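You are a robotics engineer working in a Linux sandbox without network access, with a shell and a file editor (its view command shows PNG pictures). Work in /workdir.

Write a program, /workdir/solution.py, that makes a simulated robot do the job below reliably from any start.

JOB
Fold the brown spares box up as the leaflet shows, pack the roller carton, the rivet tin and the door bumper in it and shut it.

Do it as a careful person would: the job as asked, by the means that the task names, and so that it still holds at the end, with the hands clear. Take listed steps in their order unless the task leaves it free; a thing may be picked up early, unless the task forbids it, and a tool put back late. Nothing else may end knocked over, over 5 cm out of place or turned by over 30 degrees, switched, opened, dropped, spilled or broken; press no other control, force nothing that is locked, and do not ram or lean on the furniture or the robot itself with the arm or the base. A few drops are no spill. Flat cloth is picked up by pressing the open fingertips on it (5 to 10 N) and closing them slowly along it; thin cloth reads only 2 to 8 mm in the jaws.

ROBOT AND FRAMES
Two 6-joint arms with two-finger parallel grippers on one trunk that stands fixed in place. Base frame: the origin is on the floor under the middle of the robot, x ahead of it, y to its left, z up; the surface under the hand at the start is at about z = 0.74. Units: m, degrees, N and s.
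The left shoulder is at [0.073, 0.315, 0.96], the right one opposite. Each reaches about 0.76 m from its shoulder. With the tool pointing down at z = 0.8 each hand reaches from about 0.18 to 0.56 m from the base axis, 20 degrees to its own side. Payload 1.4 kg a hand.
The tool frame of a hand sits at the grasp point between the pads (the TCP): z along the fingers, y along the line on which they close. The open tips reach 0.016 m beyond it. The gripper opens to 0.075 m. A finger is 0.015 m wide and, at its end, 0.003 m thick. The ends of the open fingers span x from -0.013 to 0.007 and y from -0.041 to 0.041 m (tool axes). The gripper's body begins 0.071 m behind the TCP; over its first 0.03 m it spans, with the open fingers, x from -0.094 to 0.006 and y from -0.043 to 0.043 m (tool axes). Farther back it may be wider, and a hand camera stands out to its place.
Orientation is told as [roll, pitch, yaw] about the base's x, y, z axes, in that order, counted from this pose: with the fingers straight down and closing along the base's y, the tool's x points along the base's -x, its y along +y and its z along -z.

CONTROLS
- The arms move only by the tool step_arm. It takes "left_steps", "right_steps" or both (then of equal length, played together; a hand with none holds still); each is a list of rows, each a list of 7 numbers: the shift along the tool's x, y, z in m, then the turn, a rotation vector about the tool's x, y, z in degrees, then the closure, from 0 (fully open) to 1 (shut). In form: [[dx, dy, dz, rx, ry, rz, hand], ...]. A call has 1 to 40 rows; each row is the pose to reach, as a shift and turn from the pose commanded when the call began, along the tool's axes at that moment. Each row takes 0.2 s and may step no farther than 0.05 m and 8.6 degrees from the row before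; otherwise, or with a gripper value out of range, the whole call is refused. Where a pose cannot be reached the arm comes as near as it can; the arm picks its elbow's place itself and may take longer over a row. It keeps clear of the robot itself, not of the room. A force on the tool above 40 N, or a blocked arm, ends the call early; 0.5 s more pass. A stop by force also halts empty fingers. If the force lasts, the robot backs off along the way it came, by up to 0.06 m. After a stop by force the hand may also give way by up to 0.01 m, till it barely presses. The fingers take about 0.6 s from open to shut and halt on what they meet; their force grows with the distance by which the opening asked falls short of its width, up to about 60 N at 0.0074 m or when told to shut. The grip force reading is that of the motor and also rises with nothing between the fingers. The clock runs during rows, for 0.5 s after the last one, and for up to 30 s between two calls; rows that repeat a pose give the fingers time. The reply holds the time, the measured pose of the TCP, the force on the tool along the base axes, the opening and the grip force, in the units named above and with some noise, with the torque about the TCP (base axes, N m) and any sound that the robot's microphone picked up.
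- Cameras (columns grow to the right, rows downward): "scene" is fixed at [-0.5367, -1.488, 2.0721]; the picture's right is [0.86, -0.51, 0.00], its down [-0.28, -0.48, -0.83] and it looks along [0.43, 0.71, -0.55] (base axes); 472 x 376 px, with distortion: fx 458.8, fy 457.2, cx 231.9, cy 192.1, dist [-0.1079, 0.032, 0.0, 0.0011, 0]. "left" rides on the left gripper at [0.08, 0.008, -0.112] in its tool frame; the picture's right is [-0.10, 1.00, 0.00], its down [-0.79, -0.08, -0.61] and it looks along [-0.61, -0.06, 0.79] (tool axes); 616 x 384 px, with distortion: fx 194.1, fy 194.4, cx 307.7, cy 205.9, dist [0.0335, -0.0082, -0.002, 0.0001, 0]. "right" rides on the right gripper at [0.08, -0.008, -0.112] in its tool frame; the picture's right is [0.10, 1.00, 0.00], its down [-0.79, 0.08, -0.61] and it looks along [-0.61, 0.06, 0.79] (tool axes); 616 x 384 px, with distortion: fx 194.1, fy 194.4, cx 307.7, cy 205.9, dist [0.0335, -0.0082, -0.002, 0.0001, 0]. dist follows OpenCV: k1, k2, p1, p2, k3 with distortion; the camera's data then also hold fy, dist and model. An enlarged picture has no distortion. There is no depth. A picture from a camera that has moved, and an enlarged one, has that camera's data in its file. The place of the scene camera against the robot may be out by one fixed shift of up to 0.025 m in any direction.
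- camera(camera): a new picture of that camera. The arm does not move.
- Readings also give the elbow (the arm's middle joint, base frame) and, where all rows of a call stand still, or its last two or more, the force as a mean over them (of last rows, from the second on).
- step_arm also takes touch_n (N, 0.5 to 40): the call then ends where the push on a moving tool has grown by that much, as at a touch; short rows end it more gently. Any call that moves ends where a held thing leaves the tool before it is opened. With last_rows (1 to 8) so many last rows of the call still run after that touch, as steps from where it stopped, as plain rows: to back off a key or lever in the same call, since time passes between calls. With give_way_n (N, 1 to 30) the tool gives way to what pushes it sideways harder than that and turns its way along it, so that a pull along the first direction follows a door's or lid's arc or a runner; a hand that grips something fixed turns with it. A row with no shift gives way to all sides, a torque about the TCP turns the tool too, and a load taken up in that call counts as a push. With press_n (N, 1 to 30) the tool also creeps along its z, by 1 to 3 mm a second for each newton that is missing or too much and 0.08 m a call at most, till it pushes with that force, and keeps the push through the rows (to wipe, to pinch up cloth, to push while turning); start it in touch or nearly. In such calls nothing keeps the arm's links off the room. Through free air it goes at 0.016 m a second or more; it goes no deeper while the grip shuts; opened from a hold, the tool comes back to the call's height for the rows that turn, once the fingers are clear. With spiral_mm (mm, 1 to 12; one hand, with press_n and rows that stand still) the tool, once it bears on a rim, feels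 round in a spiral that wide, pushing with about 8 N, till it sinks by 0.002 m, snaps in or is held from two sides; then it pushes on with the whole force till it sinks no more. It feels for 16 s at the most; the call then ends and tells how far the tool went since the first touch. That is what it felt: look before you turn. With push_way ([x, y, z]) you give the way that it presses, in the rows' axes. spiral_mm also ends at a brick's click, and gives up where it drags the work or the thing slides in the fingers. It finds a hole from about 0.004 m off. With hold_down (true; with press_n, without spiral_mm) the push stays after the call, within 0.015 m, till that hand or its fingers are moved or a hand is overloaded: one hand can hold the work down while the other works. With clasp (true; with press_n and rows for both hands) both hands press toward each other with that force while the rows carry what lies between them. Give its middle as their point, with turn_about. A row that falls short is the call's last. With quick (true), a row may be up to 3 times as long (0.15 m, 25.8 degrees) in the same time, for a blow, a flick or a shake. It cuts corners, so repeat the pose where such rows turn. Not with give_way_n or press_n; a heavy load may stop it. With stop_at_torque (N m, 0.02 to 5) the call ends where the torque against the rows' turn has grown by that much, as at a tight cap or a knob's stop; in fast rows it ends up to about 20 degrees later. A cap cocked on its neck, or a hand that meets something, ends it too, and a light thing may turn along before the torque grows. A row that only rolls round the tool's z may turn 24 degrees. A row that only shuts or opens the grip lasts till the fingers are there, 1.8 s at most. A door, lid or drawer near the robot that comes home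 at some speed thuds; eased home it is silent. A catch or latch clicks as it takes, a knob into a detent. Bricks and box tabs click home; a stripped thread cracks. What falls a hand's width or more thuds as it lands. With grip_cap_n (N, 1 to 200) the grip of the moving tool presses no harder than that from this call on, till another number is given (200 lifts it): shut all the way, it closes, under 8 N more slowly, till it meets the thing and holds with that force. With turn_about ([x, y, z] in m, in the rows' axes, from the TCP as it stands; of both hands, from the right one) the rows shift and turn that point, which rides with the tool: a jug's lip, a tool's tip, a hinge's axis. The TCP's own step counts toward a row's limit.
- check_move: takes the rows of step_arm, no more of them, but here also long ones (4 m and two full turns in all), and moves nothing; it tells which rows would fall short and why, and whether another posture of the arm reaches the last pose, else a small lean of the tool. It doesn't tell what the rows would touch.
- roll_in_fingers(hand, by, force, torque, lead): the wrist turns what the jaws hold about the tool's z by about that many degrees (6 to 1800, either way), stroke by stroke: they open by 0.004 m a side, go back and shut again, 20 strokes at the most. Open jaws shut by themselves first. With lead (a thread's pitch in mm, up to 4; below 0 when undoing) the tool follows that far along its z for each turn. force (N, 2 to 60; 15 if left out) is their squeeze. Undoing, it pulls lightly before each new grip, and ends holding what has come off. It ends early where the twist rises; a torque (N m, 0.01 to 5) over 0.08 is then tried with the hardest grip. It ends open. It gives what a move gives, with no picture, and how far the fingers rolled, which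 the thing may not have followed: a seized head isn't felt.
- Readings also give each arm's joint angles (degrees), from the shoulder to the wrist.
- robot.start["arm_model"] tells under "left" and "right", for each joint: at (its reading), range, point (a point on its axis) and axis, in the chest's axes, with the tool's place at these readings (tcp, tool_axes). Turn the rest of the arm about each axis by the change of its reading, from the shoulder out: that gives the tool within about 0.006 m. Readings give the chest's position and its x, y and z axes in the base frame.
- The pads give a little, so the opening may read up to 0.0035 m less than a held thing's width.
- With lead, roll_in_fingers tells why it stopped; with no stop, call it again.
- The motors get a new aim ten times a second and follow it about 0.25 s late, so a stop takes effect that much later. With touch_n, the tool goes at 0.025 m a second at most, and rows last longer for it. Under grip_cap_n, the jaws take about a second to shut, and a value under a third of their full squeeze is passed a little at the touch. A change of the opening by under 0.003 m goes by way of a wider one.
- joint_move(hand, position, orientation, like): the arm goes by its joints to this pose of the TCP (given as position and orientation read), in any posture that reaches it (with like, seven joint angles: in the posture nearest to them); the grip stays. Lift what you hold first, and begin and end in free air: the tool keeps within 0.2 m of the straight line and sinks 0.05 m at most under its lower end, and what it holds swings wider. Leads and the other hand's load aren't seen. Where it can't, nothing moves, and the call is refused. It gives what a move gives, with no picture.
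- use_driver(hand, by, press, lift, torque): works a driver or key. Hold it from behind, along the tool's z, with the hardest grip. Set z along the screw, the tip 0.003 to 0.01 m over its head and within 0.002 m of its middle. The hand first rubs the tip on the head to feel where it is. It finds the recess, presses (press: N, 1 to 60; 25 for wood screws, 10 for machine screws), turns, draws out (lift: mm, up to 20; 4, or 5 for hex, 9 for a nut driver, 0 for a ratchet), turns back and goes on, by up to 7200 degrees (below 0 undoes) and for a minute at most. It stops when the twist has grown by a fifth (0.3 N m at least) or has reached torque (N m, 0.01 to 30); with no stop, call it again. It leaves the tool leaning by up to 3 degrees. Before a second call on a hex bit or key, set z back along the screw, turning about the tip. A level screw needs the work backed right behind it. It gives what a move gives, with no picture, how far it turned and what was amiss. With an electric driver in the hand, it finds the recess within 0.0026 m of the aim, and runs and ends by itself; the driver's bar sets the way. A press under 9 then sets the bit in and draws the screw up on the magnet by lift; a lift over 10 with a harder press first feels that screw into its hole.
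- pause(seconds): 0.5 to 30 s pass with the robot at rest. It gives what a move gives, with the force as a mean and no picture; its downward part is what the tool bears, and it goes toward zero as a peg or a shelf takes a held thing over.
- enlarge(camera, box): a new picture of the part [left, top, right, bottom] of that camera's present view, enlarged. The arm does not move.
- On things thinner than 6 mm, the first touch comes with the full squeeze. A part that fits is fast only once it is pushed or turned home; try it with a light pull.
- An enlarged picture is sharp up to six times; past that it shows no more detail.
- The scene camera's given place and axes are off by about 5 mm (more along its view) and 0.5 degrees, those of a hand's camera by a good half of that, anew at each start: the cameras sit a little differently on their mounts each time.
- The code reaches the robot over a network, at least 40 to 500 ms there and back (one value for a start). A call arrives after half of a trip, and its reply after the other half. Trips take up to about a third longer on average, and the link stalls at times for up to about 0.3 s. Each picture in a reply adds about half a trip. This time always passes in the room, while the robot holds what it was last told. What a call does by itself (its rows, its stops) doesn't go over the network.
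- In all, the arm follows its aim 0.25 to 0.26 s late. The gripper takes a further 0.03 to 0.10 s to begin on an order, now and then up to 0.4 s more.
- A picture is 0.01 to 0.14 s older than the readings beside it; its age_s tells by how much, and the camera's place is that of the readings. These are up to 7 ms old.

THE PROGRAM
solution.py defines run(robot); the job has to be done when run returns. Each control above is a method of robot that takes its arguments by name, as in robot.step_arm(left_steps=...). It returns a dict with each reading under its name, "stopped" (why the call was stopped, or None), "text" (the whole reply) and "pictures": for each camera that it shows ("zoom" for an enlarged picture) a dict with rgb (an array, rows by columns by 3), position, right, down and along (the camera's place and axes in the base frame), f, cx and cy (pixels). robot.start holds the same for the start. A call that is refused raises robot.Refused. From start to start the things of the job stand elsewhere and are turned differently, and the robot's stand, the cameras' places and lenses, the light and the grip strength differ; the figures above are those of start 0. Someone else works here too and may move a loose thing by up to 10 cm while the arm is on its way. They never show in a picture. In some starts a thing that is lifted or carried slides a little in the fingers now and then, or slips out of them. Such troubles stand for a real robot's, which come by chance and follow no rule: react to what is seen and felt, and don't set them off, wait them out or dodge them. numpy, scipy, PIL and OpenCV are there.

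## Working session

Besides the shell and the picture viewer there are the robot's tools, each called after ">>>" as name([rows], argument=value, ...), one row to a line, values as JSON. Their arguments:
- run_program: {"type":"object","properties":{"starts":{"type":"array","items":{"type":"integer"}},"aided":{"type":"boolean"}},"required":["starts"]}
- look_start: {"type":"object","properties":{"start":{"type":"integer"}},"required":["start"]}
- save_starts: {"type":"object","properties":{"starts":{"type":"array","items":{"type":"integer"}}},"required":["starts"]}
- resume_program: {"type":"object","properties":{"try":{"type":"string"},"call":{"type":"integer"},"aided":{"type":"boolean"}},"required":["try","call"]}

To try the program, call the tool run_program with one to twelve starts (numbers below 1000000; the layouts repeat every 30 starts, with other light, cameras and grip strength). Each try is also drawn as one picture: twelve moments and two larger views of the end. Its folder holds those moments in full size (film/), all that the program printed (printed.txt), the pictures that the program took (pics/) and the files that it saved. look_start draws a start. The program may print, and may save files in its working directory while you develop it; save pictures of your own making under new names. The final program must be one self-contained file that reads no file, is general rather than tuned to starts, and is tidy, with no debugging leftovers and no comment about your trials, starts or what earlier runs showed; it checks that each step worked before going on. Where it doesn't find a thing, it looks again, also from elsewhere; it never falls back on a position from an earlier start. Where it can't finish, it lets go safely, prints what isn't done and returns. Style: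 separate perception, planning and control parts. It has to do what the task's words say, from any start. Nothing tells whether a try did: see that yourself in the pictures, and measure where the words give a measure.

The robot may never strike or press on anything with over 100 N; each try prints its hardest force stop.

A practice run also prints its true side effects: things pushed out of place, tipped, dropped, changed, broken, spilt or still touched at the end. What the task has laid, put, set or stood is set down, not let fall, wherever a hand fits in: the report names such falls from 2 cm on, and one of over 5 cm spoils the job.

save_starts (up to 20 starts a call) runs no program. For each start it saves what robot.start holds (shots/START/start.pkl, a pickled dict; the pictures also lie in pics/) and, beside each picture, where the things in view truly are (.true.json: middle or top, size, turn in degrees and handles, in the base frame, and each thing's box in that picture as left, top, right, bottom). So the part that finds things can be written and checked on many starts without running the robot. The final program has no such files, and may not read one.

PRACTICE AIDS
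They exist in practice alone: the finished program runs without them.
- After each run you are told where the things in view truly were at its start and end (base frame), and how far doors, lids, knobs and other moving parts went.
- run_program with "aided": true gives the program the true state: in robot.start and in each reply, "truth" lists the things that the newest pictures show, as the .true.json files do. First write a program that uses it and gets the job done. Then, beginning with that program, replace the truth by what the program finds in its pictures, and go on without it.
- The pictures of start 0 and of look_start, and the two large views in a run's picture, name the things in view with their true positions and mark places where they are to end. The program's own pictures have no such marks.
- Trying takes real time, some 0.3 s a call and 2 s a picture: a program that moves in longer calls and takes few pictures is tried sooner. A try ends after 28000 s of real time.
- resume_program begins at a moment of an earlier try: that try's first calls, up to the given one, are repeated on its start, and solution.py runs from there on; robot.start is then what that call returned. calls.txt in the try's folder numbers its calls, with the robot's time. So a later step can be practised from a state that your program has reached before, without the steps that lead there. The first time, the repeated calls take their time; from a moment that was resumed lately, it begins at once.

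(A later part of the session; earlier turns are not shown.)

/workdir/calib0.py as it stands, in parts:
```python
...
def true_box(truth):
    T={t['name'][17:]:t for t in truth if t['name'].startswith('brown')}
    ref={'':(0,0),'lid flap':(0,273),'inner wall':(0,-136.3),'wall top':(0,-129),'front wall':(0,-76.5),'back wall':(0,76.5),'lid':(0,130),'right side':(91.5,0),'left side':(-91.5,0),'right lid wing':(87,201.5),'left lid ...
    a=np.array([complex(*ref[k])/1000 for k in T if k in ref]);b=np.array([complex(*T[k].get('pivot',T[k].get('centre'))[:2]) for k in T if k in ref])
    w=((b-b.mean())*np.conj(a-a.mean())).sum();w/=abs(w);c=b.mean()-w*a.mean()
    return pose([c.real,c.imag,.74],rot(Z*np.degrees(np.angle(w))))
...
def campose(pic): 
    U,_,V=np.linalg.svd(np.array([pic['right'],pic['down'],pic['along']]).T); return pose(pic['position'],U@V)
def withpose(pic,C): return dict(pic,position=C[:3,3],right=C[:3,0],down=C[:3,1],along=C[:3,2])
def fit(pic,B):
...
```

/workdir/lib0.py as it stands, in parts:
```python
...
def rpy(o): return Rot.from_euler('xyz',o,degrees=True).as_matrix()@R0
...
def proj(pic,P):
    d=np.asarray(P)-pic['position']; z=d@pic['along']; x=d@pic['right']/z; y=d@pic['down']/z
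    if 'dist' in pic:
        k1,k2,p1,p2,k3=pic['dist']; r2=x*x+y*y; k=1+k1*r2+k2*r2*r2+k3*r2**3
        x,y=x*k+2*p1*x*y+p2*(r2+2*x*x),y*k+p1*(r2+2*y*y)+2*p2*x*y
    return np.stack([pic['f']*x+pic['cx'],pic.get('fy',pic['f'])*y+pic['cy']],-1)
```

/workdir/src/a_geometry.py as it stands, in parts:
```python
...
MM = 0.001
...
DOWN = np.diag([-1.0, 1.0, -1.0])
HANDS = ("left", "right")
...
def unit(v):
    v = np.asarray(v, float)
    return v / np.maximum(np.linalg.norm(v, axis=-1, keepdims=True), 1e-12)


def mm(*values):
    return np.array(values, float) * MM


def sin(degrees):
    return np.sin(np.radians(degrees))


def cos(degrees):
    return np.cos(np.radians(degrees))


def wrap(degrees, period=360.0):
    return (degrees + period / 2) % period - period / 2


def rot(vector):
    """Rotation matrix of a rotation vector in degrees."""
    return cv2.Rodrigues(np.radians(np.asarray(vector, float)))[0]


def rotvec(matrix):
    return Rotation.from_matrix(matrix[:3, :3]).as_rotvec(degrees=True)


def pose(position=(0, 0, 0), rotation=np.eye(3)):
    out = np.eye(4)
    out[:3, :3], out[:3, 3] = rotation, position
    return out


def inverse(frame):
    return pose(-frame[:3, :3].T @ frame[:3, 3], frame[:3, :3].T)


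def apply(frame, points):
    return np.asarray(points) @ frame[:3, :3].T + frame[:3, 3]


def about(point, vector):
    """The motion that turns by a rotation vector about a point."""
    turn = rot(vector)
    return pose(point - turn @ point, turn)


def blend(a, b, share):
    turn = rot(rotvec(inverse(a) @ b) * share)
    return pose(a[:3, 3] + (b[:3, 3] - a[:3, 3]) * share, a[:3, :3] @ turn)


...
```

```bash
cd /workdir
cat > src/b_arm.py <<'E'
from a_geometry import *  # build: drop

# ======================================================================================
# Model of the arms
# ======================================================================================

JOINT_LIMITS = np.array([[-148, 148], [-88, 118], [2, 175], [-88, 88], [-88, 88], [-118, 118.0]])
JOINT_FRICTION = np.array([0.22, 0.8, 0.4, 0.35, 0.45, 0.35])  # how far a joint trails its aim
JOINT_AXES = (Z, Y, Y, Y, Z, X)
LINKS = mm((0, 0, 0), (20, 0, 0), (0, 0, 264), (245, 0, 60), (74, 0, 0), (0, 0, 0))
FLANGE = pose(mm(166.3, 0, -44), rot(Y * 90))
ARM_BASE = {"left": mm(60, 300, 960), "right": mm(60, -300, 960)}
FULL_OPENING = 75 * MM
TIP = mm(0, 0, 16)


def link_frames(hand, joints):
    frame, frames = pose(ARM_BASE[hand]), []
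    for link, axis, angle in zip(LINKS, JOINT_AXES, joints - [0, 0, 90, 0, 0, 0]):
        frame = frame @ pose(link, rot(axis * angle))
        frames.append(frame)
    return frames


def forward(hand, joints):
    return link_frames(hand, joints)[-1] @ FLANGE


def backward(hand, tool):
    """Joint angles for a tool pose. Beyond the arm's reach the elbow leaves its limits."""
    wrist = tool @ inverse(FLANGE)
    x, y, z = wrist[:3, 3] - ARM_BASE[hand]
    swing = np.degrees(np.arctan2(y, x))
    rest = rot(-Z * swing) @ wrist[:3, :3]
    yaw = np.degrees(np.arcsin(np.clip(rest[1, 0], -1, 1)))
    pitch = wrap(np.degrees(np.arctan2(-rest[2, 0], rest[0, 0])) - 90) + 90
    rest = rot(-Z * yaw) @ rot(-Y * pitch) @ rest
    roll = np.degrees(np.arctan2(rest[2, 1], rest[1, 1]))
    out = np.hypot(x, y) - LINKS[1, 0] - LINKS[4, 0] * cos(pitch)
    up = z + LINKS[4, 0] * sin(pitch)
    upper, fore = LINKS[2, 2], np.linalg.norm(LINKS[3])
    stretch = (out ** 2 + up ** 2 - upper ** 2 - fore ** 2) / (2 * upper * fore)
    bend = np.degrees(np.arccos(np.clip(stretch, -1, 1))) - 500 * max(stretch - 0.97, 0)
    lift = np.degrees(np.arctan2(out, up) - np.arctan2(fore * sin(bend), upper + fore * cos(bend)))
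    elbow = bend + np.degrees(np.arctan2(LINKS[3, 2], LINKS[3, 0]))
    return np.array([swing, lift, elbow, pitch - lift - elbow + 90, yaw, roll])


def joint_margin(joints):
    return min((joints - JOINT_LIMITS[:, 0]).min(), (JOINT_LIMITS[:, 1] - joints).min())


def gravity_torque(hand, joints):
    frames = link_frames(hand, joints)
    places = np.array([frame[:3, 3] for frame in frames])
    axes = np.array([frame[:3, :3] @ axis for frame, axis in zip(frames, JOINT_AXES)])
    masses = np.array([0, 1.47, 0.98, 0.47, 0.4, 0.7])
    centres = np.array([places[0], places[1:3].mean(0), places[2:4].mean(0), places[4], places[4],
                        apply(frames[5], mm(76, 0, 0))])
    levers = np.array([masses[j:] @ (centres[j:] - places[j]) for j in range(6)])
    return 9.81 * (levers[:, 0] * axes[:, 1] - levers[:, 1] * axes[:, 0])


# What an arm's readings leave out: joint zeros, sag (degrees per N m), the place (mm) and
# lean of its base, and the place of the fingertips (mm). Likely values and their spreads.
ERROR_MEAN = np.r_[np.zeros(6), 0.0, 0.08, 0.2, np.zeros(8)]
ERROR_SPREAD = np.r_[1.2, 1.2, 1.5, 2.5, 2.5, 3.0, 0.05, 0.12, 0.15, 2, 2, 2, 0.3, 0.3, 3, 3, 3]


def true_pose(hand, joints, errors):
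    bent = joints + errors[:6]
    bent[1:4] += errors[6:9] * gravity_torque(hand, joints)[1:4]
    base = pose(errors[9:12] * MM) @ about(ARM_BASE[hand], np.append(errors[12:14], 0))
    return base @ forward(hand, bent) @ pose(errors[14:17] * MM)
E
cat > /tmp/f.py <<'E'
import sys;sys.path.insert(0,'/workdir')
from calib0 import *
ims=[]
for s,h in((7,'right'),(10,'right'),(12,'left')):
    r=pickle.load(open(f'shots/{s}/start.pkl','rb'));pic=r['pictures'][h];T=pose(r[h+'_position'],rpy(r[h+'_orientation']))
    Xc=inverse(T)@campose(pic);print(Xc[:3,3]*1000,rotvec(Xc))
    K=5;x0,y0=140,165
    im=cv2.resize(pic['rgb'][y0:y0+85,x0+60:x0+280],None,fx=K,fy=K,interpolation=cv2.INTER_CUBIC);im=(255*(im/255)**.6).astype('u1')
    for sg in(1,-1):
        for P in [(6,37.5,16),(6,40,16),(-6,37.5,16),(-6,40,16),(6,44.5,-12),(6,37.5,-12),(-28,37.5,-10),(6,63,-60),(-55,37.5,-35)]:
            u=(proj(pic,apply(T,mm(*P)*[1,sg,1]))-[x0+60,y0]+.5)*K
            cv2.circle(im,tuple(u.round().astype(int)),2,(255,0,0),-1)
    ims.append(im)
cv2.imwrite('/tmp/m.png',np.vstack(ims)[...,::-1])
E
python3 /tmp/f.py
```

```text
[  79.94   -8.8  -111.91] [-30.66 -27.67  81.06]
[  79.38   -7.83 -111.89] [-30.5  -27.7   81.03]
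[  80.23    7.84 -112.45] [-28.57 -31.25  91.83]
```

View /tmp/m.png

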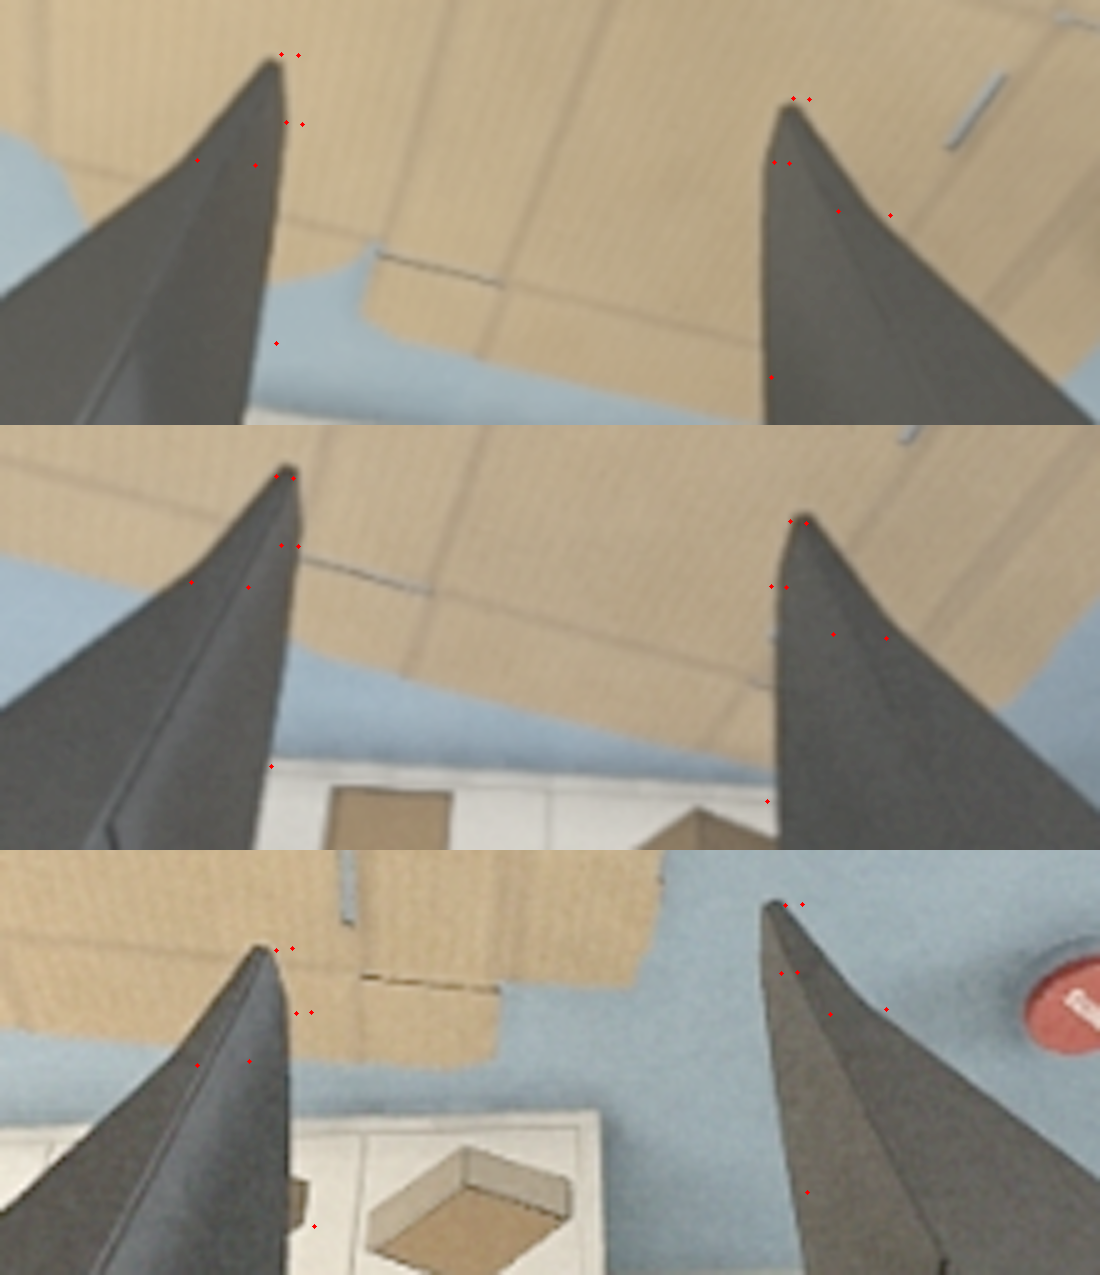

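```bash
cd /workdir && cat > /tmp/f2.py <<'E'
import sys;sys.path.insert(0,'/workdir')
from calib0 import *
SEG=np.array([[(6,40.5,12),(6,44,-9)],[(6,47,-19),(6,60,-52)],[(-12,38.5,9),(-40,39.5,-22)]],float)
TIPZ=16.
def model(SEG,tz):
    P=[];O=[];TT=[]
    for sg in(1,-1):
        for (a,b),o in zip(SEG,(1,1,-1)):
            for s in np.linspace(0,1,10): P.append((a+(b-a)*s)*[1,sg,1]);O.append([0,sg*o,0]);TT.append((b-a)*[1,sg,1])
        for i in range(4): P.append([6,sg*38.7,tz]);O.append([0,0,1]);TT.append([0,1,0])
    return np.array(P)*MM,np.array(O)*MM,unit(np.array(TT))*MM
D=[]
for s in range(30):
  r=pickle.load(open(f'shots/{s}/start.pkl','rb'))
  for h in HANDS:
    pic=r['pictures'][h];T=pose(r[h+'_position'],rpy(r[h+'_orientation']))
    D.append([h,pic,inverse(T)@campose(pic),np.zeros(6)])
M={}
for h in HANDS:
    M[h]=pose(np.mean([d[2][:3,3] for d in D if d[0]==h],0),rot(np.mean([rotvec(d[2]) for d in D if d[0]==h],0)));print(h,M[h][:3,3]*1000,rotvec(M[h]),np.std([rotvec(d[2]) for d in D if d[0]==h],0))
pr=lambda d,x,P:proj(withpose(d[1],pose(x[:3]*MM)@M[d[0]]@pose((0,0,0),rot(x[3:]))),P)
for it,rng in enumerate((10,6,3,3,3,3)):
    P,O,TT=model(SEG,TIPZ);obs=[]
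    for d in D:
        im=cv2.GaussianBlur(d[1]['rgb'].astype('f4').mean(2),(0,0),.6);x=d[3]
        u=pr(d,x,P);t=unit(pr(d,x,P+TT)-u);n=np.c_[t[:,1],-t[:,0]];n*=np.sign(((pr(d,x,P+O)-u)*n).sum(1))[:,None]
        s=np.arange(-rng-1,rng+1.01,.25);g=(u[:,None]+n[:,None]*s[:,None]).astype('f4');l=cv2.remap(im,g[...,0],g[...,1],cv2.INTER_CUBIC)
        sc=l[:,8:]-l[:,:-8];k=sc.argmax(1);ok=sc.max(1)>10;tg=u+n*s[k+4][:,None];n=n*ok[:,None]
        r=least_squares(lambda x:np.r_[((pr(d,x,P)-tg)*n).sum(1)/.4,x[:3]/4,x[3:]/.3],x,loss='soft_l1');d[3]=r.x;obs.append((tg,n,np.median(abs(r.fun))*.4))
    XS=np.array([d[3] for d in D]);m=XS.mean(0)*[1,0,1,1,0,0]
    print(XS.mean(0),XS.std(0),np.max([o[2] for o in obs]).round(2),np.median([o[2] for o in obs]).round(2))
    for d in D:d[3]=d[3]-m
    def f(v):
        S=SEG.copy();S[...,1]+=v[:6].reshape(3,2);P=model(S,TIPZ+v[6])[0]
        return np.concatenate([((pr(d,d[3],P)-o[0])*o[1]).sum(1) for d,o in zip(D,obs)])
    v=least_squares(f,np.zeros(7),loss='soft_l1',f_scale=.4).x;SEG[...,1]+=v[:6].reshape(3,2);TIPZ+=v[6]
print(SEG.reshape(3,6),TIPZ);print(XS[[14,15,48,49]]);print(abs(XS).max(0))
E
python3 /tmp/f2.py
```

```text
left [  80.05    7.89 -112.49] [-28.47 -31.35  91.75] [0.06 0.06 0.06]
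right [  80.02   -7.95 -112.11] [-30.58 -27.71  81.08] [0.06 0.06 0.06]
[-2.42  0.74 -2.99  1.   -0.04  0.13] [2.25 2.16 2.64 0.32 0.78 0.42] 0.48 0.29
[-0.14  0.61  0.02 -0.02  0.    0.06] [2.47 2.1  2.66 0.21 0.41 0.19] 0.24 0.11
[0.01 0.52 0.02 0.01 0.04 0.05] [2.48 1.93 2.69 0.19 0.31 0.17] 0.24 0.08
[ 0.02  0.52 -0.   -0.01  0.04  0.05] [2.48 1.93 2.69 0.19 0.3  0.17] 0.21 0.06
[-0.02  0.56 -0.    0.01  0.02  0.06] [2.49 1.89 2.68 0.19 0.31 0.17] 0.25 0.06
[ 0.02  0.51  0.02 -0.01  0.04  0.05] [2.47 1.9  2.66 0.2  0.31 0.16] 0.23 0.05
[[  6.    41.3   12.     6.    45.02  -9.  ]
 [  6.    48.71 -19.     6.    62.26 -52.  ]
 [-12.    37.88   9.   -40.    39.5  -22.  ]] 15.552366165237755
[[ 1.5  -1.4  -2.55 -0.42  0.08 -0.08]
 [ 1.27  0.47 -0.47 -0.05  0.29  0.11]
 [-1.77 -0.9   2.14 -0.15  0.13  0.09]
 [-4.09  2.02  0.76  0.11  0.04  0.09]]
[5.61 5.67 8.55 0.6  1.36 0.44]
```

```bash
cd /workdir && cat > src/c_vision.py <<'E'
from b_arm import *  # build: drop
from scipy.optimize import least_squares

# ======================================================================================
# Perception
# ======================================================================================


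class View:
    """One picture with its lens, and the arm's state if it comes from a hand."""

    def __init__(self, picture, hand=None, joints=None, opening=None, loaded=False):
        self.hand, self.joints, self.opening, self.loaded = hand, joints, opening, loaded
        self.rgb = cv2.GaussianBlur(np.asarray(picture["rgb"], np.float32), (0, 0), 0.7)
        self.size = np.array(self.rgb.shape[1::-1])
        self.focal = np.array([picture["f"], picture.get("fy", picture["f"])], float)
        self.centre = np.array([picture["cx"], picture["cy"]], float)
        self.dist = np.asarray(picture.get("dist", np.zeros(5)), float)
        u, _, v = np.linalg.svd(np.array([picture["right"], picture["down"], picture["along"]]).T)
        self.told = pose(picture["position"], u @ v)

    def project(self, local):
        """Pixels of points that are given in the camera's frame."""
        depth = np.maximum(local[..., 2], 1e-4)
        x, y = local[..., 0] / depth, local[..., 1] / depth
        k1, k2, p1, p2, k3 = self.dist
        r2 = np.minimum(x * x + y * y, 4.0)
        gain = 1 + r2 * (k1 + r2 * (k2 + r2 * k3))
        bent = np.stack([x * gain + 2 * p1 * x * y + p2 * (r2 + 2 * x * x),
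                         y * gain + 2 * p2 * x * y + p1 * (r2 + 2 * y * y)], -1)
        return bent * self.focal + self.centre

    def shows(self, local, border=3):
        pixels = self.project(local)
        ahead = np.hypot(local[..., 0], local[..., 1]) < 2 * local[..., 2]
        return ahead & (pixels > border).all(-1) & (pixels < self.size - 1 - border).all(-1)

    def colours(self, pixels):
        pixels = np.clip(pixels, -10, 5000).astype(np.float32)
        return cv2.remap(self.rgb, pixels[..., 0], pixels[..., 1], cv2.INTER_LINEAR,
                         borderMode=cv2.BORDER_REPLICATE)

    def across(self, local, along, outward):
        """Pixels of edge points and the edges' outward normals in the picture."""
        pixels = self.project(local)
        normal = unit(self.project(local + along * MM) - pixels)[:, ::-1] * [1, -1]
        side = ((self.project(local + outward * MM) - pixels) * normal).sum(1, keepdims=True)
        return pixels, np.where(side < 0, -normal, normal)


def brownness(colours):
    """1 for the board's colour, 0 for grey, white and blue."""
    warmth = (colours[..., 0] - colours[..., 2]) / (colours.sum(-1) + 30)
    return np.clip((warmth - 0.04) / 0.08, 0, 1)


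def _finger_outline():
    edges = [((6, 41.3, 12), (6, 45.0, -9), Y), ((6, 48.7, -19), (6, 62.3, -52), Y),
             ((-12, 37.9, 9), (-40, 39.5, -22), -Y), ((6, 38.5, 15.55), (6, 38.9, 15.55), Z)]
    rows = [np.array([mm(*a) + (mm(*b) - mm(*a)) * share, unit(mm(*b) - mm(*a)), out]) * [1, s, 1]
            for s in (1, -1) for a, b, out in edges
            for share in np.linspace(0, 1, 4 if out is Z else 10)]
    return np.transpose(rows, (1, 0, 2))


def find_mount(view, told):
    """The camera's true frame on the hand, from the outline of the open fingers."""
    points, along, outward = _finger_outline()

    def mount(x):
        return pose(x[:3] * MM) @ told @ pose(rotation=rot(x[3:]))

    x = np.zeros(6)
    for reach in (12, 6, 3, 3):
        back = inverse(mount(x))
        turn = back[:3, :3].T
        pixels, normal = view.across(apply(back, points), along @ turn, outward @ turn)
        steps = np.arange(-reach - 1, reach + 1.01, 0.25)
        light = view.colours(pixels[:, None] + normal[:, None] * steps[:, None]).mean(-1)
        rise = light[:, 8:] - light[:, :-8]
        found = pixels + normal * steps[rise.argmax(1) + 4, None]
        normal = normal * (rise.max(1) > 10)[:, None]

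        def misfit(x):
            gaps = ((view.project(apply(inverse(mount(x)), points)) - found) * normal).sum(1)
            return np.r_[gaps / 0.4, x[:3] / 4, x[3:] / 0.25]

        result = least_squares(misfit, x, loss="soft_l1")
        x = result.x
    agreeing = (np.abs(result.fun[:len(points)]) < 1.5) & normal.any(1)
    return mount(x), agreeing.mean()
E
cat > src/e_control.py <<'E'
from c_vision import *  # build: drop

# ======================================================================================
# Control
# ======================================================================================


class Trouble(Exception):
    """A step did not work."""


class Arm:
    """Turns true tool poses into rows for one arm, and keeps track of what it was told."""

    def __init__(self, hand, world, reading):
        self.hand, self.world = hand, world
        self.queue = []
        self.closure = 0.0
        self.loaded = False
        self.read(reading)
        self.restart()

    def read(self, reading):
        turn = Rotation.from_euler("xyz", reading[self.hand + "_orientation"], degrees=True)
        self.reading = pose(reading[self.hand + "_position"], turn.as_matrix() @ DOWN)
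        self.joints = backward(self.hand, self.reading)
        self.opening = reading[self.hand + "_opening"]
        self.force = np.array(reading[self.hand + "_wrist_force"])

    def restart(self):
        """Take up the command from where the arm stands."""
        self.told, self.aim_joints, self.lead = self.reading, self.joints, np.zeros(6)
        self.queue.clear()

    @property
    def tool(self):
        return self.world.tool(self.hand, self.joints)

    @property
    def aim(self):
        return self.world.tool(self.hand, self.aim_joints)

    def solve(self, tool):
        nominal = tool
        for _ in range(3):
            joints = backward(self.hand, nominal)
            nominal = tool @ inverse(self.world.tool(self.hand, joints)) @ forward(self.hand, joints)
        return backward(self.hand, nominal)

    def _add(self, joints):
        if joint_margin(joints) < -3:
            raise Trouble(f"the {self.hand} arm cannot reach that far")
        self.lead = np.clip(self.lead + (joints - self.aim_joints) / 0.12, -1, 1)
        self.aim_joints = joints
        led = np.clip(joints + self.lead * JOINT_FRICTION, *(JOINT_LIMITS + [0.5, -0.5]).T)
        last, target = self.queue[-1][0] if self.queue else self.told, forward(self.hand, led)
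        count = self._rows(last, target, 0.048, 8.3)
        self.queue += [(blend(last, target, (i + 1) / count), self.closure) for i in range(count)]

    @staticmethod
    def _rows(a, b, shift, turn):
        change = inverse(a) @ b
        return max(1, int(np.ceil(max(np.linalg.norm(change[:3, 3]) / shift,
                                      np.linalg.norm(rotvec(change)) / turn))))

    def line(self, tool, speed=0.15):
        start = self.aim
        count = self._rows(start, tool, speed * 0.2, 7.0)
        for i in range(count):
            self._add(self.solve(blend(start, tool, (i + 1) / count)))
        return self

    def wait(self, rows=1):
        for _ in range(rows):
            self._add(self.aim_joints)
        return self

    def open(self, width):
        self.closure = float(np.clip(1 - width / FULL_OPENING, 0, 1))
        return self

    def take_rows(self, count):
        batch, self.queue = self.queue[:count], self.queue[count:]
        batch += batch[-1:] * (count - len(batch))
        back, self.told = inverse(self.told), batch[-1][0]
        return [[*map(float, (back @ target)[:3, 3]), *map(float, rotvec(back @ target)), closure]
                for target, closure in batch]


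class Rig:
    """The robot: plays what the arms have queued and takes pictures."""

    def __init__(self, robot, world):
        self.robot = robot
        self.arms = {hand: Arm(hand, world, robot.start) for hand in HANDS}
        self.text = ""

    def play(self, **options):
        self.text = ""
        while any(arm.queue for arm in self.arms.values()):
            busy = [arm for arm in self.arms.values() if arm.queue]
            count = min(40, max(len(arm.queue) for arm in busy))
            steps = {arm.hand + "_steps": arm.take_rows(count) for arm in busy}
            reply = self.robot.step_arm(**steps, **options)
            self.text += reply["text"]
            for arm in self.arms.values():
                arm.read(reply)
            if reply["stopped"] or "out of reach" in reply["text"]:
                for arm in busy:
                    arm.restart()
                raise Trouble(f"a move was cut short ({reply['stopped'] or 'out of reach'})")

    def view(self, hand):
        arm = self.arms[hand]
        picture = self.robot.camera(camera=hand)["pictures"][hand]
        return View(picture, hand, arm.joints, arm.opening, arm.loaded)
E
cat > exp1.py <<'E'
import sys,pickle
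sys.path[:0]=['/workdir','/workdir/src']
from e_control import *
from calib0 import true_box
class W:
    def __init__(s,start,run):
        s.err={};s.mount={}
        D=pickle.load(open(f'/workdir/runs/{run}/fit.pkl','rb'))
        for h in HANDS:
            a=Arm(h,s,start);v=View(start['pictures'][h]);s.mount[h],q=find_mount(v,inverse(a.reading)@v.told)
            d=[(Arm(h,s,x[1]).joints,x[2]@inverse(s.mount[h])) for x in D if x[0]==h]
            def res(e): return np.array([np.r_[(T-true_pose(h,j,e))[:3,3]*1000,rotvec(T@inverse(true_pose(h,j,e)))*4] for j,T in d])
            s.err[h]=least_squares(lambda e:np.r_[res(e).ravel(),(e-ERROR_MEAN)/ERROR_SPREAD],ERROR_MEAN,loss='soft_l1').x
            if __name__=='__main__':print(h,q,s.err[h],np.median(abs(res(s.err[h])),0))
    def tool(s,h,j): return true_pose(h,j,s.err[h])
def tipat(p,R,tip=TIP): return pose(p-R@tip,R)
class Spy:
    def __init__(s,robot): s.robot=robot;s.start=robot.start;s.Refused=robot.Refused;s.last=robot.start
    def __getattr__(s,n):
        def f(**k):
            s.last=getattr(s.robot,n)(**k);return s.last
        return f
if __name__=='__main__':
    for n in(7,24):W(pickle.load(open(f'/workdir/shots/{n}/start.pkl','rb')),f'007_start{n}')
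E
python3 exp1.py
cat > solution.py <<'E'
import sys
sys.path.insert(0,'/workdir')
from exp1 import *
def run(robot):
    robot=Spy(robot)
    w=W(robot.start,'007_start24');rig=Rig(robot,w);L,R=rig.arms['left'],rig.arms['right']
    B=true_box(robot.start['truth']);b=lambda *p:apply(B,mm(*p))
    def rep(tag,A=R):
        rig.play();T=robot.last['truth']
        print(tag,'aim',(apply(inverse(B)@A.aim,TIP)*1000).round(1),'is',(apply(inverse(B)@A.tool,TIP)*1000).round(1),'F',A.force,{t['name'][17:]:t['now'] for t in T if abs(t.get('now',0))>.5},[(t['centre'],t['yaw'],t['tilt']) for t in T if t['name']=='brown spares box'])
    RL=rot(Z*-60)@rot(Y*-20)@DOWN
    RR=rot(Y*-25)@rot(Z*94)@rot(Y*-5)@DOWN
    L.open(0).line(tipat(b(10,-50,40),RL)).line(tipat(b(10,-50,8),RL),.05)
    R.open(0).line(tipat(b(153,50,60),RR)).line(tipat(b(153,50,8),RR),.05)
    rep('hover',L)
    for z in(0,-8,-16,-24):
        L.line(tipat(b(10,-50,z),RL),.04).wait(2);rep('press',L)
    rig.view('left')
    for p in[(153,50,-2),(145,50,-2),(137,50,-2),(137,50,4),(135,50,12),(125,50,20),(110,50,30),(91,50,35)]:
        R.line(tipat(b(*p),RR),.03).wait(2);rep('lift')
    rig.view('left');rig.view('right');robot.camera(camera='scene')
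    R.line(tipat(b(140,50,25),RR),.05).wait(2);rep('back')
    rig.view('left')
    R.wait(25);rep('5s')
E
```

```text
left 0.9558823529411765 [ 0.35  0.08  0.73 -1.85 -0.87  1.26  0.03  0.11  0.36 -2.36 -0.74 -0.79  0.17 -1.03 -0.98 -0.57 -0.52] [0.48 0.8  0.38 0.46 0.52 0.73]
right 0.9852941176470589 [ 0.11 -0.36  0.33  1.21 -1.6  -4.54  0.03  0.14  0.35  8.43  7.03 -1.93 -0.42 -0.59 -1.05 -0.2  -0.75] [0.68 0.78 0.46 0.41 0.52 0.7 ]
left 0.9705882352941176 [ 0.64  0.33  0.27 -0.27 -1.34  1.03  0.02  0.14  0.46  2.92 -0.9  -0.82  0.2  -0.88 -1.01 -0.63  0.38] [0.28 0.82 0.39 0.31 0.61 0.63]
right 0.9852941176470589 [ 0.32  0.31  0.36 -1.94 -0.88 -0.82  0.03  0.07  0.33 -3.53  1.59  1.81 -0.24 -0.8  -0.82  0.23 -1.03] [0.67 0.55 0.37 0.47 0.91 0.81]
```

>>> run_program(starts=[24], aided=true)

```text
start 24: the program ran to its end; ended at 44 s after 20 calls; force stops 0; side effects: wp box is still touched; picture: runs/008_start24/film.png
truly, at the start (base frame, m): brown spares box middle [0.443, 0.001, 0.741], turned -176.0 degrees; roller carton middle [0.434, 0.289, 0.751], turned -118.0 degrees; brown spares box inside top [0.443, 0.0, 0.743], turned -176.0 degrees; rivet tin middle [0.554, 0.323, 0.75], turned -109.0 degrees; door bumper middle [0.408, -0.417, 0.75], turned 85.0 degrees; brown spares box right front ear middle [0.319, 0.096, 0.741], turned to -0.0 degrees (shut 90.0, open 0.0); brown spares box wall top middle [0.435, 0.134, 0.741], turned to -0.0 degrees (shut 90.0, open 0.0); brown spares box inner wall middle [0.433, 0.164, 0.741], turned to -0.0 degrees (shut 90.0, open 0.0); brown spares box front wall middle [0.437, 0.104, 0.741], turned to -0.0 degrees (shut 90.0, open 0.0); brown spares box right side middle [0.325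, -0.006, 0.741], turned to 0.0 degrees (shut 90.0, open 0.0); brown spares box right back ear middle [0.332, -0.109, 0.741], turned to 0.0 degrees (shut 90.0, open 0.0); brown spares box right lid wing middle [0.35, -0.21, 0.741], turned to 0.0 degrees (shut 90.0, open 0.0); brown spares box back wall middle [0.45, -0.102, 0.741], turned to -0.0 degrees (shut 90.0, open 0.0); brown spares box left front ear middle [0.554, 0.111, 0.741], turned to -0.0 degrees (shut 90.0, open 0.0); brown spares box lid middle [0.457, -0.2, 0.741], turned to 0.0 degrees (shut 90.0, open 0.0); brown spares box left side middle [0.561, 0.009, 0.741], turned to 0.0 degrees (shut 90.0, open 0.0)
truly, at the end (base frame, m): brown spares box middle [0.445, 0.0, 0.741], turned -176.0 degrees; roller carton middle [0.434, 0.289, 0.751], turned -118.0 degrees; brown spares box inside top [0.445, -0.001, 0.743], turned -176.0 degrees; door bumper middle [0.408, -0.417, 0.75], turned 85.0 degrees; brown spares box front wall middle [0.438, 0.103, 0.741], turned to 0.0 degrees (shut 90.0, open 0.0); brown spares box right back ear middle [0.334, -0.11, 0.742], turned to 0.0 degrees (shut 90.0, open 0.0); brown spares box right side middle [0.327, -0.008, 0.741], turned to 0.0 degrees (shut 90.0, open 0.0); brown spares box wall top middle [0.436, 0.133, 0.742], turned to -0.0 degrees (shut 90.0, open 0.0); brown spares box inner wall middle [0.434, 0.163, 0.742], turned to -0.0 degrees (shut 90.0, open 0.0); brown spares box right front ear middle [0.32, 0.094, 0.742], turned to 0.0 degrees (shut 90.0, open 0.0); brown spares box left front ear middle [0.555, 0.111, 0.742], turned to 0.0 degrees (shut 90.0, open 0.0); brown spares box left side middle [0.563, 0.009, 0.742], turned to 0.0 degrees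 (shut 90.0, open 0.0); brown spares box back wall middle [0.452, -0.103, 0.741], turned to 0.0 degrees (shut 90.0, open 0.0); brown spares box right lid wing middle [0.352, -0.211, 0.742], turned to 0.0 degrees (shut 90.0, open 0.0); brown spares box left back ear middle [0.57, -0.094, 0.742], turned to 0.0 degrees (shut 90.0, open 0.0); brown spares box lid middle [0.459, -0.2, 0.742], turned to -0.0 degrees (shut 90.0, open 0.0)
truly, parts that move: brown spares box right front ear turns from 90 (shut) to 0 (open) degrees: -0 at the start, -0 to -0 on the way, 0 at the end; brown spares box wall top turns from 90 (shut) to 0 (open) degrees: -0 at the start, -0 to -0 on the way, -0 at the end; brown spares box inner wall turns from 90 (shut) to 0 (open) degrees: -0 at the start, -0 to -0 on the way, -0 at the end; brown spares box front wall turns from 90 (shut) to 0 (open) degrees: -0 at the start, -0 to -0 on the way, 0 at the end; brown spares box right side turns from 90 (shut) to 0 (open) degrees: 0 at the start, 0 to 0.1 on the way, 0 at the end; brown spares box right back ear turns from 90 (shut) to 0 (open) degrees: 0 at the start, 0 to 0 on the way, 0 at the end; brown spares box right lid wing turns from 90 (shut) to 0 (open) degrees: 0 at the start, 0 to 0 on the way, 0 at the end; brown spares box back wall turns from 90 (shut) to 0 (open) degrees: -0 at the start, -0 to -0 on the way, 0 at the end
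hover aim [ 10. -50.   8.] is [ 11.  -50.6   6.9] F [-0.2  0.7  1.5] {} [([0.443, 0.001, 0.741], -176.0, 0)]
press aim [ 10. -50.   0.] is [ 10.8 -50.1   3.4] F [-0.1  0.5  4.9] {} [([0.443, 0.001, 0.741], -176.0, 0)]
press aim [ 10. -50.  -8.] is [ 10.8 -50.1   2.9] F [-1.5  0.8  8.6] {} [([0.443, 0.001, 0.741], -176.0, 0)]
press aim [ 10. -50. -16.] is [ 11.1 -50.2   2.3] F [-3.1  3.3 13.6] {} [([0.443, 0.001, 0.741], -176.0, 0)]
press aim [ 10. -50. -24.] is [ 10.9 -50.    1.6] F [-3.3  3.3 16.3] {} [([0.443, 0.001, 0.741], -176.0, 0)]
lift aim [153.  50.  -2.] is [153.8  51.9   1.2] F [-1.4 -0.6  5.7] {} [([0.443, 0.001, 0.741], -176.0, 0)]
lift aim [145.  50.  -2.] is [152.8  52.6   1. ] F [-8.3 -1.5  8.5] {} [([0.443, 0.001, 0.741], -176.0, 0)]
lift aim [137.  50.  -2.] is [152.4  52.8   0.8] F [-10.8  -2.1  12. ] {} [([0.443, 0.001, 0.741], -176.0, 0)]
lift aim [137.  50.   4.] is [144.1  53.    3. ] F [-0.9  1.  -0.6] {} [([0.444, 0.001, 0.741], -176.0, 0)]
lift aim [135.  50.  12.] is [139.   52.1   9.6] F [-1.6  0.  -3.1] {} [([0.445, 0.001, 0.741], -176.0, 0)]
lift aim [125.  50.  20.] is [126.   49.8  19. ] F [-0.6 -0.1 -2.5] {} [([0.445, 0.001, 0.741], -176.0, 0)]
lift aim [110.  50.  30.] is [110.6  50.6  29.3] F [-0.2 -0.3 -2.5] {} [([0.445, 0.001, 0.741], -176.0, 0)]
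lift aim [91. 50. 35.] is [91.6 50.5 32.7] F [-4.1 -2.2  1.4] {} [([0.445, 0.001, 0.741], -176.0, 0)]
back aim [140.  50.  25.] is [141.   52.   25.2] F [ 3.   3.3 -1.5] {} [([0.445, 0.001, 0.741], -176.0, 0)]
5s aim [140.  50.  25.] is [141.3  52.1  25.2] F [ 3.7  2.8 -2.3] {} [([0.445, 0.0, 0.741], -176.0, 0)]
```

```bash
cd /workdir && python3 - <<'E'
import re
s=open('src/b_arm.py').read()
s=s.replace("JOINT_AXES =","JOINT_STIFFNESS = np.radians([80, 80, 80, 10, 10, 10])  # N m a degree\nJOINT_AXES =")
s=s.replace("def gravity_torque",'''def tip_jacobian(hand, joints):
    """Shift of the fingertips (rows: per joint, m a radian)."""
    frames = link_frames(hand, joints)
    tip = apply(frames[-1] @ FLANGE, TIP)
    axes = [frame[:3, :3] @ axis for frame, axis in zip(frames, JOINT_AXES)]
    return np.cross(axes, [tip - frame[:3, 3] for frame in frames])


def gravity_torque''')
s=s.replace("np.r_[np.zeros(6), 0.0, 0.08, 0.2, np.zeros(8)]","np.r_[np.zeros(6), 0.03, 0.11, 0.37, 0, 0, 0, 0, -0.8, -1, 0, -0.5]")
s=s.replace("0.05, 0.12, 0.15, 2, 2, 2, 0.3, 0.3, 3, 3, 3]","0.03, 0.06, 0.12, 5, 5, 3, 0.3, 0.3, 1, 1, 1]")
open('src/b_arm.py','w').write(s)
s=open('src/e_control.py').read()
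s=s.replace("""        led = np.clip(joints + self.lead * JOINT_FRICTION, *""","""        led = joints + self.lead * JOINT_FRICTION
        if self.push.any():
            led = led + tip_jacobian(self.hand, joints) @ self.push / JOINT_STIFFNESS
        led = np.clip(led, *""")
s=s.replace("        self.queue.clear()\n","        self.push = np.zeros(3)\n        self.queue.clear()\n")
s=s.replace('''    def line(self, tool, speed=0.15):
        start = self.aim
        count = self._rows(start, tool, speed * 0.2, 7.0)
        for i in range(count):
''','''    def line(self, tool, speed=0.15, push=(0, 0, 0)):
        """Go straight to a pose; push is the force that the tips are to exert there."""
        start, old, new = self.aim, self.push, np.asarray(push, float)
        count = max(self._rows(start, tool, speed * 0.2, 7.0), int(np.linalg.norm(new - old) / 4))
        for i in range(count):
            self.push = old + (new - old) * (i + 1) / count
''')
open('src/e_control.py','w').write(s)
E
cat > solution.py <<'E'
import sys
sys.path.insert(0,'/workdir')
from exp1 import *
def run(robot):
    robot=Spy(robot)
    w=W(robot.start,'007_start24');rig=Rig(robot,w);L,R=rig.arms['left'],rig.arms['right']
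    B=true_box(robot.start['truth']);b=lambda *p:apply(B,mm(*p));d=lambda *p:B[:3,:3]@p
    def rep(tag,A=R,tip=mm(0,37.5,16)):
        rig.play();T=robot.last['truth']
        if A is L: tip=TIP
        print(tag,'aim',(apply(inverse(B)@A.aim,tip)*1000).round(),'is',(apply(inverse(B)@A.tool,tip)*1000).round(1),'F',A.force,{t['name'][17:]:t['now'] for t in T if abs(t.get('now',0))>.5},[(t['centre'],t['yaw'],t['tilt']) for t in T if t['name']=='brown spares box'])
        if A is L: print('   e',backward(A.hand,A.told)-A.joints,'tau',-tip_jacobian(A.hand,A.joints)@A.force)
    RL=rot(Z*-60)@rot(Y*-20)@DOWN
    RR=rot(Z*4)@rot(Y*-20)@rot(Z*90)@DOWN;F=mm(0,37.5,16)
    L.open(0).line(tipat(b(-20,-60,40),RL)).line(tipat(b(-20,-60,3),RL),.05)
    R.line(tipat(b(148,60,60),RR,F)).line(tipat(b(148,60,8),RR,F),.05)
    for f in[(0,0,-15),(5,0,-15),(-5,0,-15),(0,5,-15),(0,-5,-15),(0,0,-15)]:
        L.line(tipat(b(-20,-60,3),RL),.04,f).wait(2);rep(f,L)
    for p,f in[((148,60,0),(0,0,-2)),((144,60,0),(-2,0,-1)),((144,60,0),(-4,0,-1)),((144,60,5),(-4,0,0)),((142,60,10),(-4,0,0)),((132,60,15),(0,0,0)),((110,60,25),(0,0,0)),((93,60,30),(0,0,0))]:
        R.line(tipat(b(*p),RR,F),.03,d(*f)).wait(2);rep('lift')
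    rig.view('left');rig.view('right');robot.camera(camera='scene')
    R.line(tipat(b(150,60,25),RR,F),.05).wait(2);rep('back')
    rig.view('left')
    R.wait(25);rep('5s')
E
```

```text
(no output)
```

>>> run_program(starts=[24], aided=true)

```text
start 24: the program ran to its end; ended at 44 s after 20 calls; force stops 0; side effects: wp box is still touched; picture: runs/009_start24/film.png
truly, at the start (base frame, m): brown spares box middle [0.443, 0.001, 0.741], turned -176.0 degrees; roller carton middle [0.434, 0.289, 0.751], turned -118.0 degrees; brown spares box inside top [0.443, 0.0, 0.743], turned -176.0 degrees; rivet tin middle [0.554, 0.323, 0.75], turned -109.0 degrees; door bumper middle [0.408, -0.417, 0.75], turned 85.0 degrees; brown spares box right front ear middle [0.319, 0.096, 0.741], turned to -0.0 degrees (shut 90.0, open 0.0); brown spares box wall top middle [0.435, 0.134, 0.741], turned to -0.0 degrees (shut 90.0, open 0.0); brown spares box inner wall middle [0.433, 0.164, 0.741], turned to -0.0 degrees (shut 90.0, open 0.0); brown spares box front wall middle [0.437, 0.104, 0.741], turned to -0.0 degrees (shut 90.0, open 0.0); brown spares box right side middle [0.325, -0.006, 0.741], turned to 0.0 degrees (shut 90.0, open 0.0); brown spares box right back ear middle [0.332, -0.109, 0.741], turned to 0.0 degrees (shut 90.0, open 0.0); brown spares box right lid wing middle [0.35, -0.21, 0.741], turned to 0.0 degrees (shut 90.0, open 0.0); brown spares box back wall middle [0.45, -0.102, 0.741], turned to -0.0 degrees (shut 90.0, open 0.0); brown spares box left front ear middle [0.554, 0.111, 0.741], turned to -0.0 degrees (shut 90.0, open 0.0); brown spares box lid middle [0.457, -0.2, 0.741], turned to 0.0 degrees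 (shut 90.0, open 0.0); brown spares box left side middle [0.561, 0.009, 0.741], turned to 0.0 degrees (shut 90.0, open 0.0)
truly, at the end (base frame, m): brown spares box middle [0.444, 0.001, 0.741], turned -176.0 degrees; roller carton middle [0.434, 0.289, 0.751], turned -118.0 degrees; brown spares box inside top [0.444, 0.0, 0.743], turned -176.0 degrees; door bumper middle [0.408, -0.417, 0.75], turned 85.0 degrees; brown spares box front wall middle [0.437, 0.104, 0.741], turned to 0.0 degrees (shut 90.0, open 0.0); brown spares box right back ear middle [0.333, -0.109, 0.742], turned to -0.0 degrees (shut 90.0, open 0.0); brown spares box wall top middle [0.435, 0.134, 0.742], turned to -0.0 degrees (shut 90.0, open 0.0); brown spares box right side middle [0.326, -0.007, 0.742], turned to 1.2 degrees (shut 90.0, open 0.0); brown spares box inner wall middle [0.433, 0.164, 0.742], turned to -0.0 degrees (shut 90.0, open 0.0); brown spares box left front ear middle [0.554, 0.112, 0.742], turned to 0.0 degrees (shut 90.0, open 0.0); brown spares box left side middle [0.561, 0.009, 0.741], turned to 0.0 degrees (shut 90.0, open 0.0); brown spares box back wall middle [0.45, -0.102, 0.741], turned to -0.0 degrees (shut 90.0, open 0.0); brown spares box right front ear middle [0.319, 0.096, 0.742], turned to 0.0 degrees (shut 90.0, open 0.0); brown spares box right lid wing middle [0.35, -0.21, 0.742], turned to -0.0 degrees (shut 90.0, open 0.0); brown spares box lid middle [0.457, -0.2, 0.742], turned to -0.0 degrees (shut 90.0, open 0.0); brown spares box left back ear middle [0.568, -0.093, 0.742], turned to -0.0 degrees (shut 90.0, open 0.0)
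truly, parts that move: brown spares box right front ear turns from 90 (shut) to 0 (open) degrees: -0 at the start, -0 to -0 on the way, 0 at the end; brown spares box wall top turns from 90 (shut) to 0 (open) degrees: -0 at the start, -0 to -0 on the way, -0 at the end; brown spares box inner wall turns from 90 (shut) to 0 (open) degrees: -0 at the start, -0 to -0 on the way, -0 at the end; brown spares box front wall turns from 90 (shut) to 0 (open) degrees: -0 at the start, -0 to -0 on the way, 0 at the end; brown spares box right side turns from 90 (shut) to 0 (open) degrees: 0 at the start, 0 to 1.2 on the way, 1.2 at the end; brown spares box right back ear turns from 90 (shut) to 0 (open) degrees: 0 at the start, 0 to 0 on the way, -0 at the end; brown spares box right lid wing turns from 90 (shut) to 0 (open) degrees: 0 at the start, 0 to 0 on the way, -0 at the end; brown spares box back wall turns from 90 (shut) to 0 (open) degrees: -0 at the start, -0 to -0 on the way, -0 at the end
(0, 0, -15) aim [-20. -60.   3.] is [-16.3 -61.    0.6] F [ 1.5 -1.6 16.6] {} [([0.443, 0.001, 0.741], -176.0, 0)]
   e [0.29 5.43 2.93 3.03 0.33 0.17] tau [ 0.27  7.81  4.99  1.21  0.25 -0.02]
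(5, 0, -15) aim [-20. -60.   3.] is [-18.7 -61.9   1. ] F [-4.5  0.  17.2] {} [([0.443, 0.001, 0.741], -176.0, 0)]
   e [ 1.04  4.79  1.72 -3.05  2.63  1.3 ] tau [ 1.08  6.8   2.79 -0.28  0.55  0.16]
(-5, 0, -15) aim [-20. -60.   3.] is [ -9.9 -60.3  -1.1] F [ 3.  -0.3 15.3] {} [([0.443, 0.001, 0.741], -176.0, 0)]
   e [-0.3   6.1   3.76  8.89 -1.8  -0.79] tau [-0.61  7.3   4.84  1.26 -0.08 -0.1 ]
(0, 5, -15) aim [-20. -60.   3.] is [-15.6 -64.3   0. ] F [-0.5 -5.9 17. ] {} [([0.443, 0.001, 0.741], -176.0, 0)]
   e [1.44 5.82 3.55 6.25 4.77 0.76] tau [2.45 8.03 5.21 1.29 1.12 0.15]
(0, -5, -15) aim [-20. -60.   3.] is [-14.8 -57.1   1.3] F [-1.7  4.2 17.8] {} [([0.443, 0.001, 0.741], -176.0, 0)]
   e [-0.96  5.12  2.18 -0.41 -3.39 -0.34] tau [-1.24  7.13  3.05 -0.19 -0.3  -0.02]
(0, 0, -15) aim [-20. -60.   3.] is [-16.4 -61.2   0.7] F [ 2.3 -1.1 17.1] {} [([0.443, 0.001, 0.741], -176.0, 0)]
   e [0.07 5.44 2.9  3.04 0.78 0.16] tau [-0.12  8.12  5.29  1.34  0.13 -0.06]
lift aim [148.  60.  -0.] is [151.8  62.9   1. ] F [0.5 1.  6.3] {} [([0.443, 0.001, 0.741], -176.0, 0)]
lift aim [144.  60.  -0.] is [143.3  62.6   1.2] F [-3.  -2.4  3.1] {} [([0.443, 0.001, 0.741], -176.0, 0)]
lift aim [144.  60.  -0.] is [142.5  62.2   1.6] F [-3.7 -1.6  3.7] {} [([0.443, 0.001, 0.741], -176.0, 0)]
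lift aim [144.  60.   5.] is [132.2  58.3   8.3] F [-1.5  1.  -2.5] {'right side': 1.2} [([0.444, 0.001, 0.741], -176.0, 0)]
lift aim [142.  60.  10.] is [121.6  52.3  17.3] F [-1.4 -0.4 -4.9] {'right side': 1.2} [([0.444, 0.001, 0.741], -176.0, 0)]
lift aim [132.  60.  15.] is [133.7  61.   13.8] F [-1.7 -2.8  1. ] {'right side': 1.2} [([0.444, 0.001, 0.741], -176.0, 0)]
lift aim [110.  60.  25.] is [111.   60.5  23.3] F [-3.3 -2.6  0.6] {'right side': 1.2} [([0.444, 0.001, 0.741], -176.0, 0)]
lift aim [93. 60. 30.] is [94.1 60.6 28.5] F [-4.2 -3.3  0.4] {'right side': 1.2} [([0.444, 0.001, 0.741], -176.0, 0)]
back aim [150.  60.  25.] is [150.6  60.4  24.3] F [ 2.1  2.8 -1.5] {'right side': 1.2} [([0.444, 0.001, 0.741], -176.0, 0)]
5s aim [150.  60.  25.] is [150.8  60.4  24.4] F [ 3.1  2.8 -0.9] {'right side': 1.2} [([0.444, 0.001, 0.741], -176.0, 0)]
```

```bash
cd /workdir && cat > solution.py <<'E'
import sys
sys.path.insert(0,'/workdir')
from exp1 import *
def run(robot):
    robot=Spy(robot)
    w=W(robot.start,'007_start24');rig=Rig(robot,w);L,R=rig.arms['left'],rig.arms['right']
    B=true_box(robot.start['truth']);b=lambda *p:apply(B,mm(*p));d=lambda *p:B[:3,:3]@p
    F=mm(0,37.5,16)
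    def rep():
        rig.play();T=robot.last['truth']
        print((apply(inverse(true_box(T))@R.tool,F)*1000).round(1)[::2],R.force[::2],[t['now'] for t in T if t['name'].endswith('right side')],end=' | ')
    RL=rot(Z*-60)@rot(Y*-20)@DOWN
    L.open(0).line(tipat(b(-20,-60,40),RL)).line(tipat(b(-20,-60,3),RL),.05).line(tipat(b(-20,-60,3),RL),.04,(0,0,-22))
    for tilt in(4,12,35):
      for f in(2,5,9):
        print('\n',tilt,f,end=' ')
        RR=rot(Z*4)@rot(Y*-tilt)@rot(Z*90)@DOWN
        R.line(tipat(b(147,60,15),RR,F)).line(tipat(b(147,60,0),RR,F),.04,(0,0,-1)).wait(1)
        R.line(tipat(b(144,60,0),RR,F),.01,d(-2,0,-1)).line(tipat(b(144,60,0),RR,F),.01,d(-f,0,-1));rep()
        R.line(tipat(b(144,60,4),RR,F),.01,d(-f,0,0));rep()
        R.line(tipat(b(143,60,11),RR,F),.01,d(-f,0,1));rep()
        R.line(tipat(b(143,60,11),RR,F),.01).line(tipat(b(160,60,11),RR,F),.05).line(tipat(b(160,60,40),RR,F));rep()
        R.line(tipat(b(135,60,40),RR,F)).line(tipat(b(137,60,3),RR,F),.05,(0,0,-4)).wait(2).line(tipat(b(140,60,15),RR,F));rig.play()
        B=true_box(robot.last['truth']);print(B[:2,3].round(4)*1000,[t['now'] for t in robot.last['truth'] if t['name'].endswith('right side')],end='')
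E
```

```text
(no output)
```

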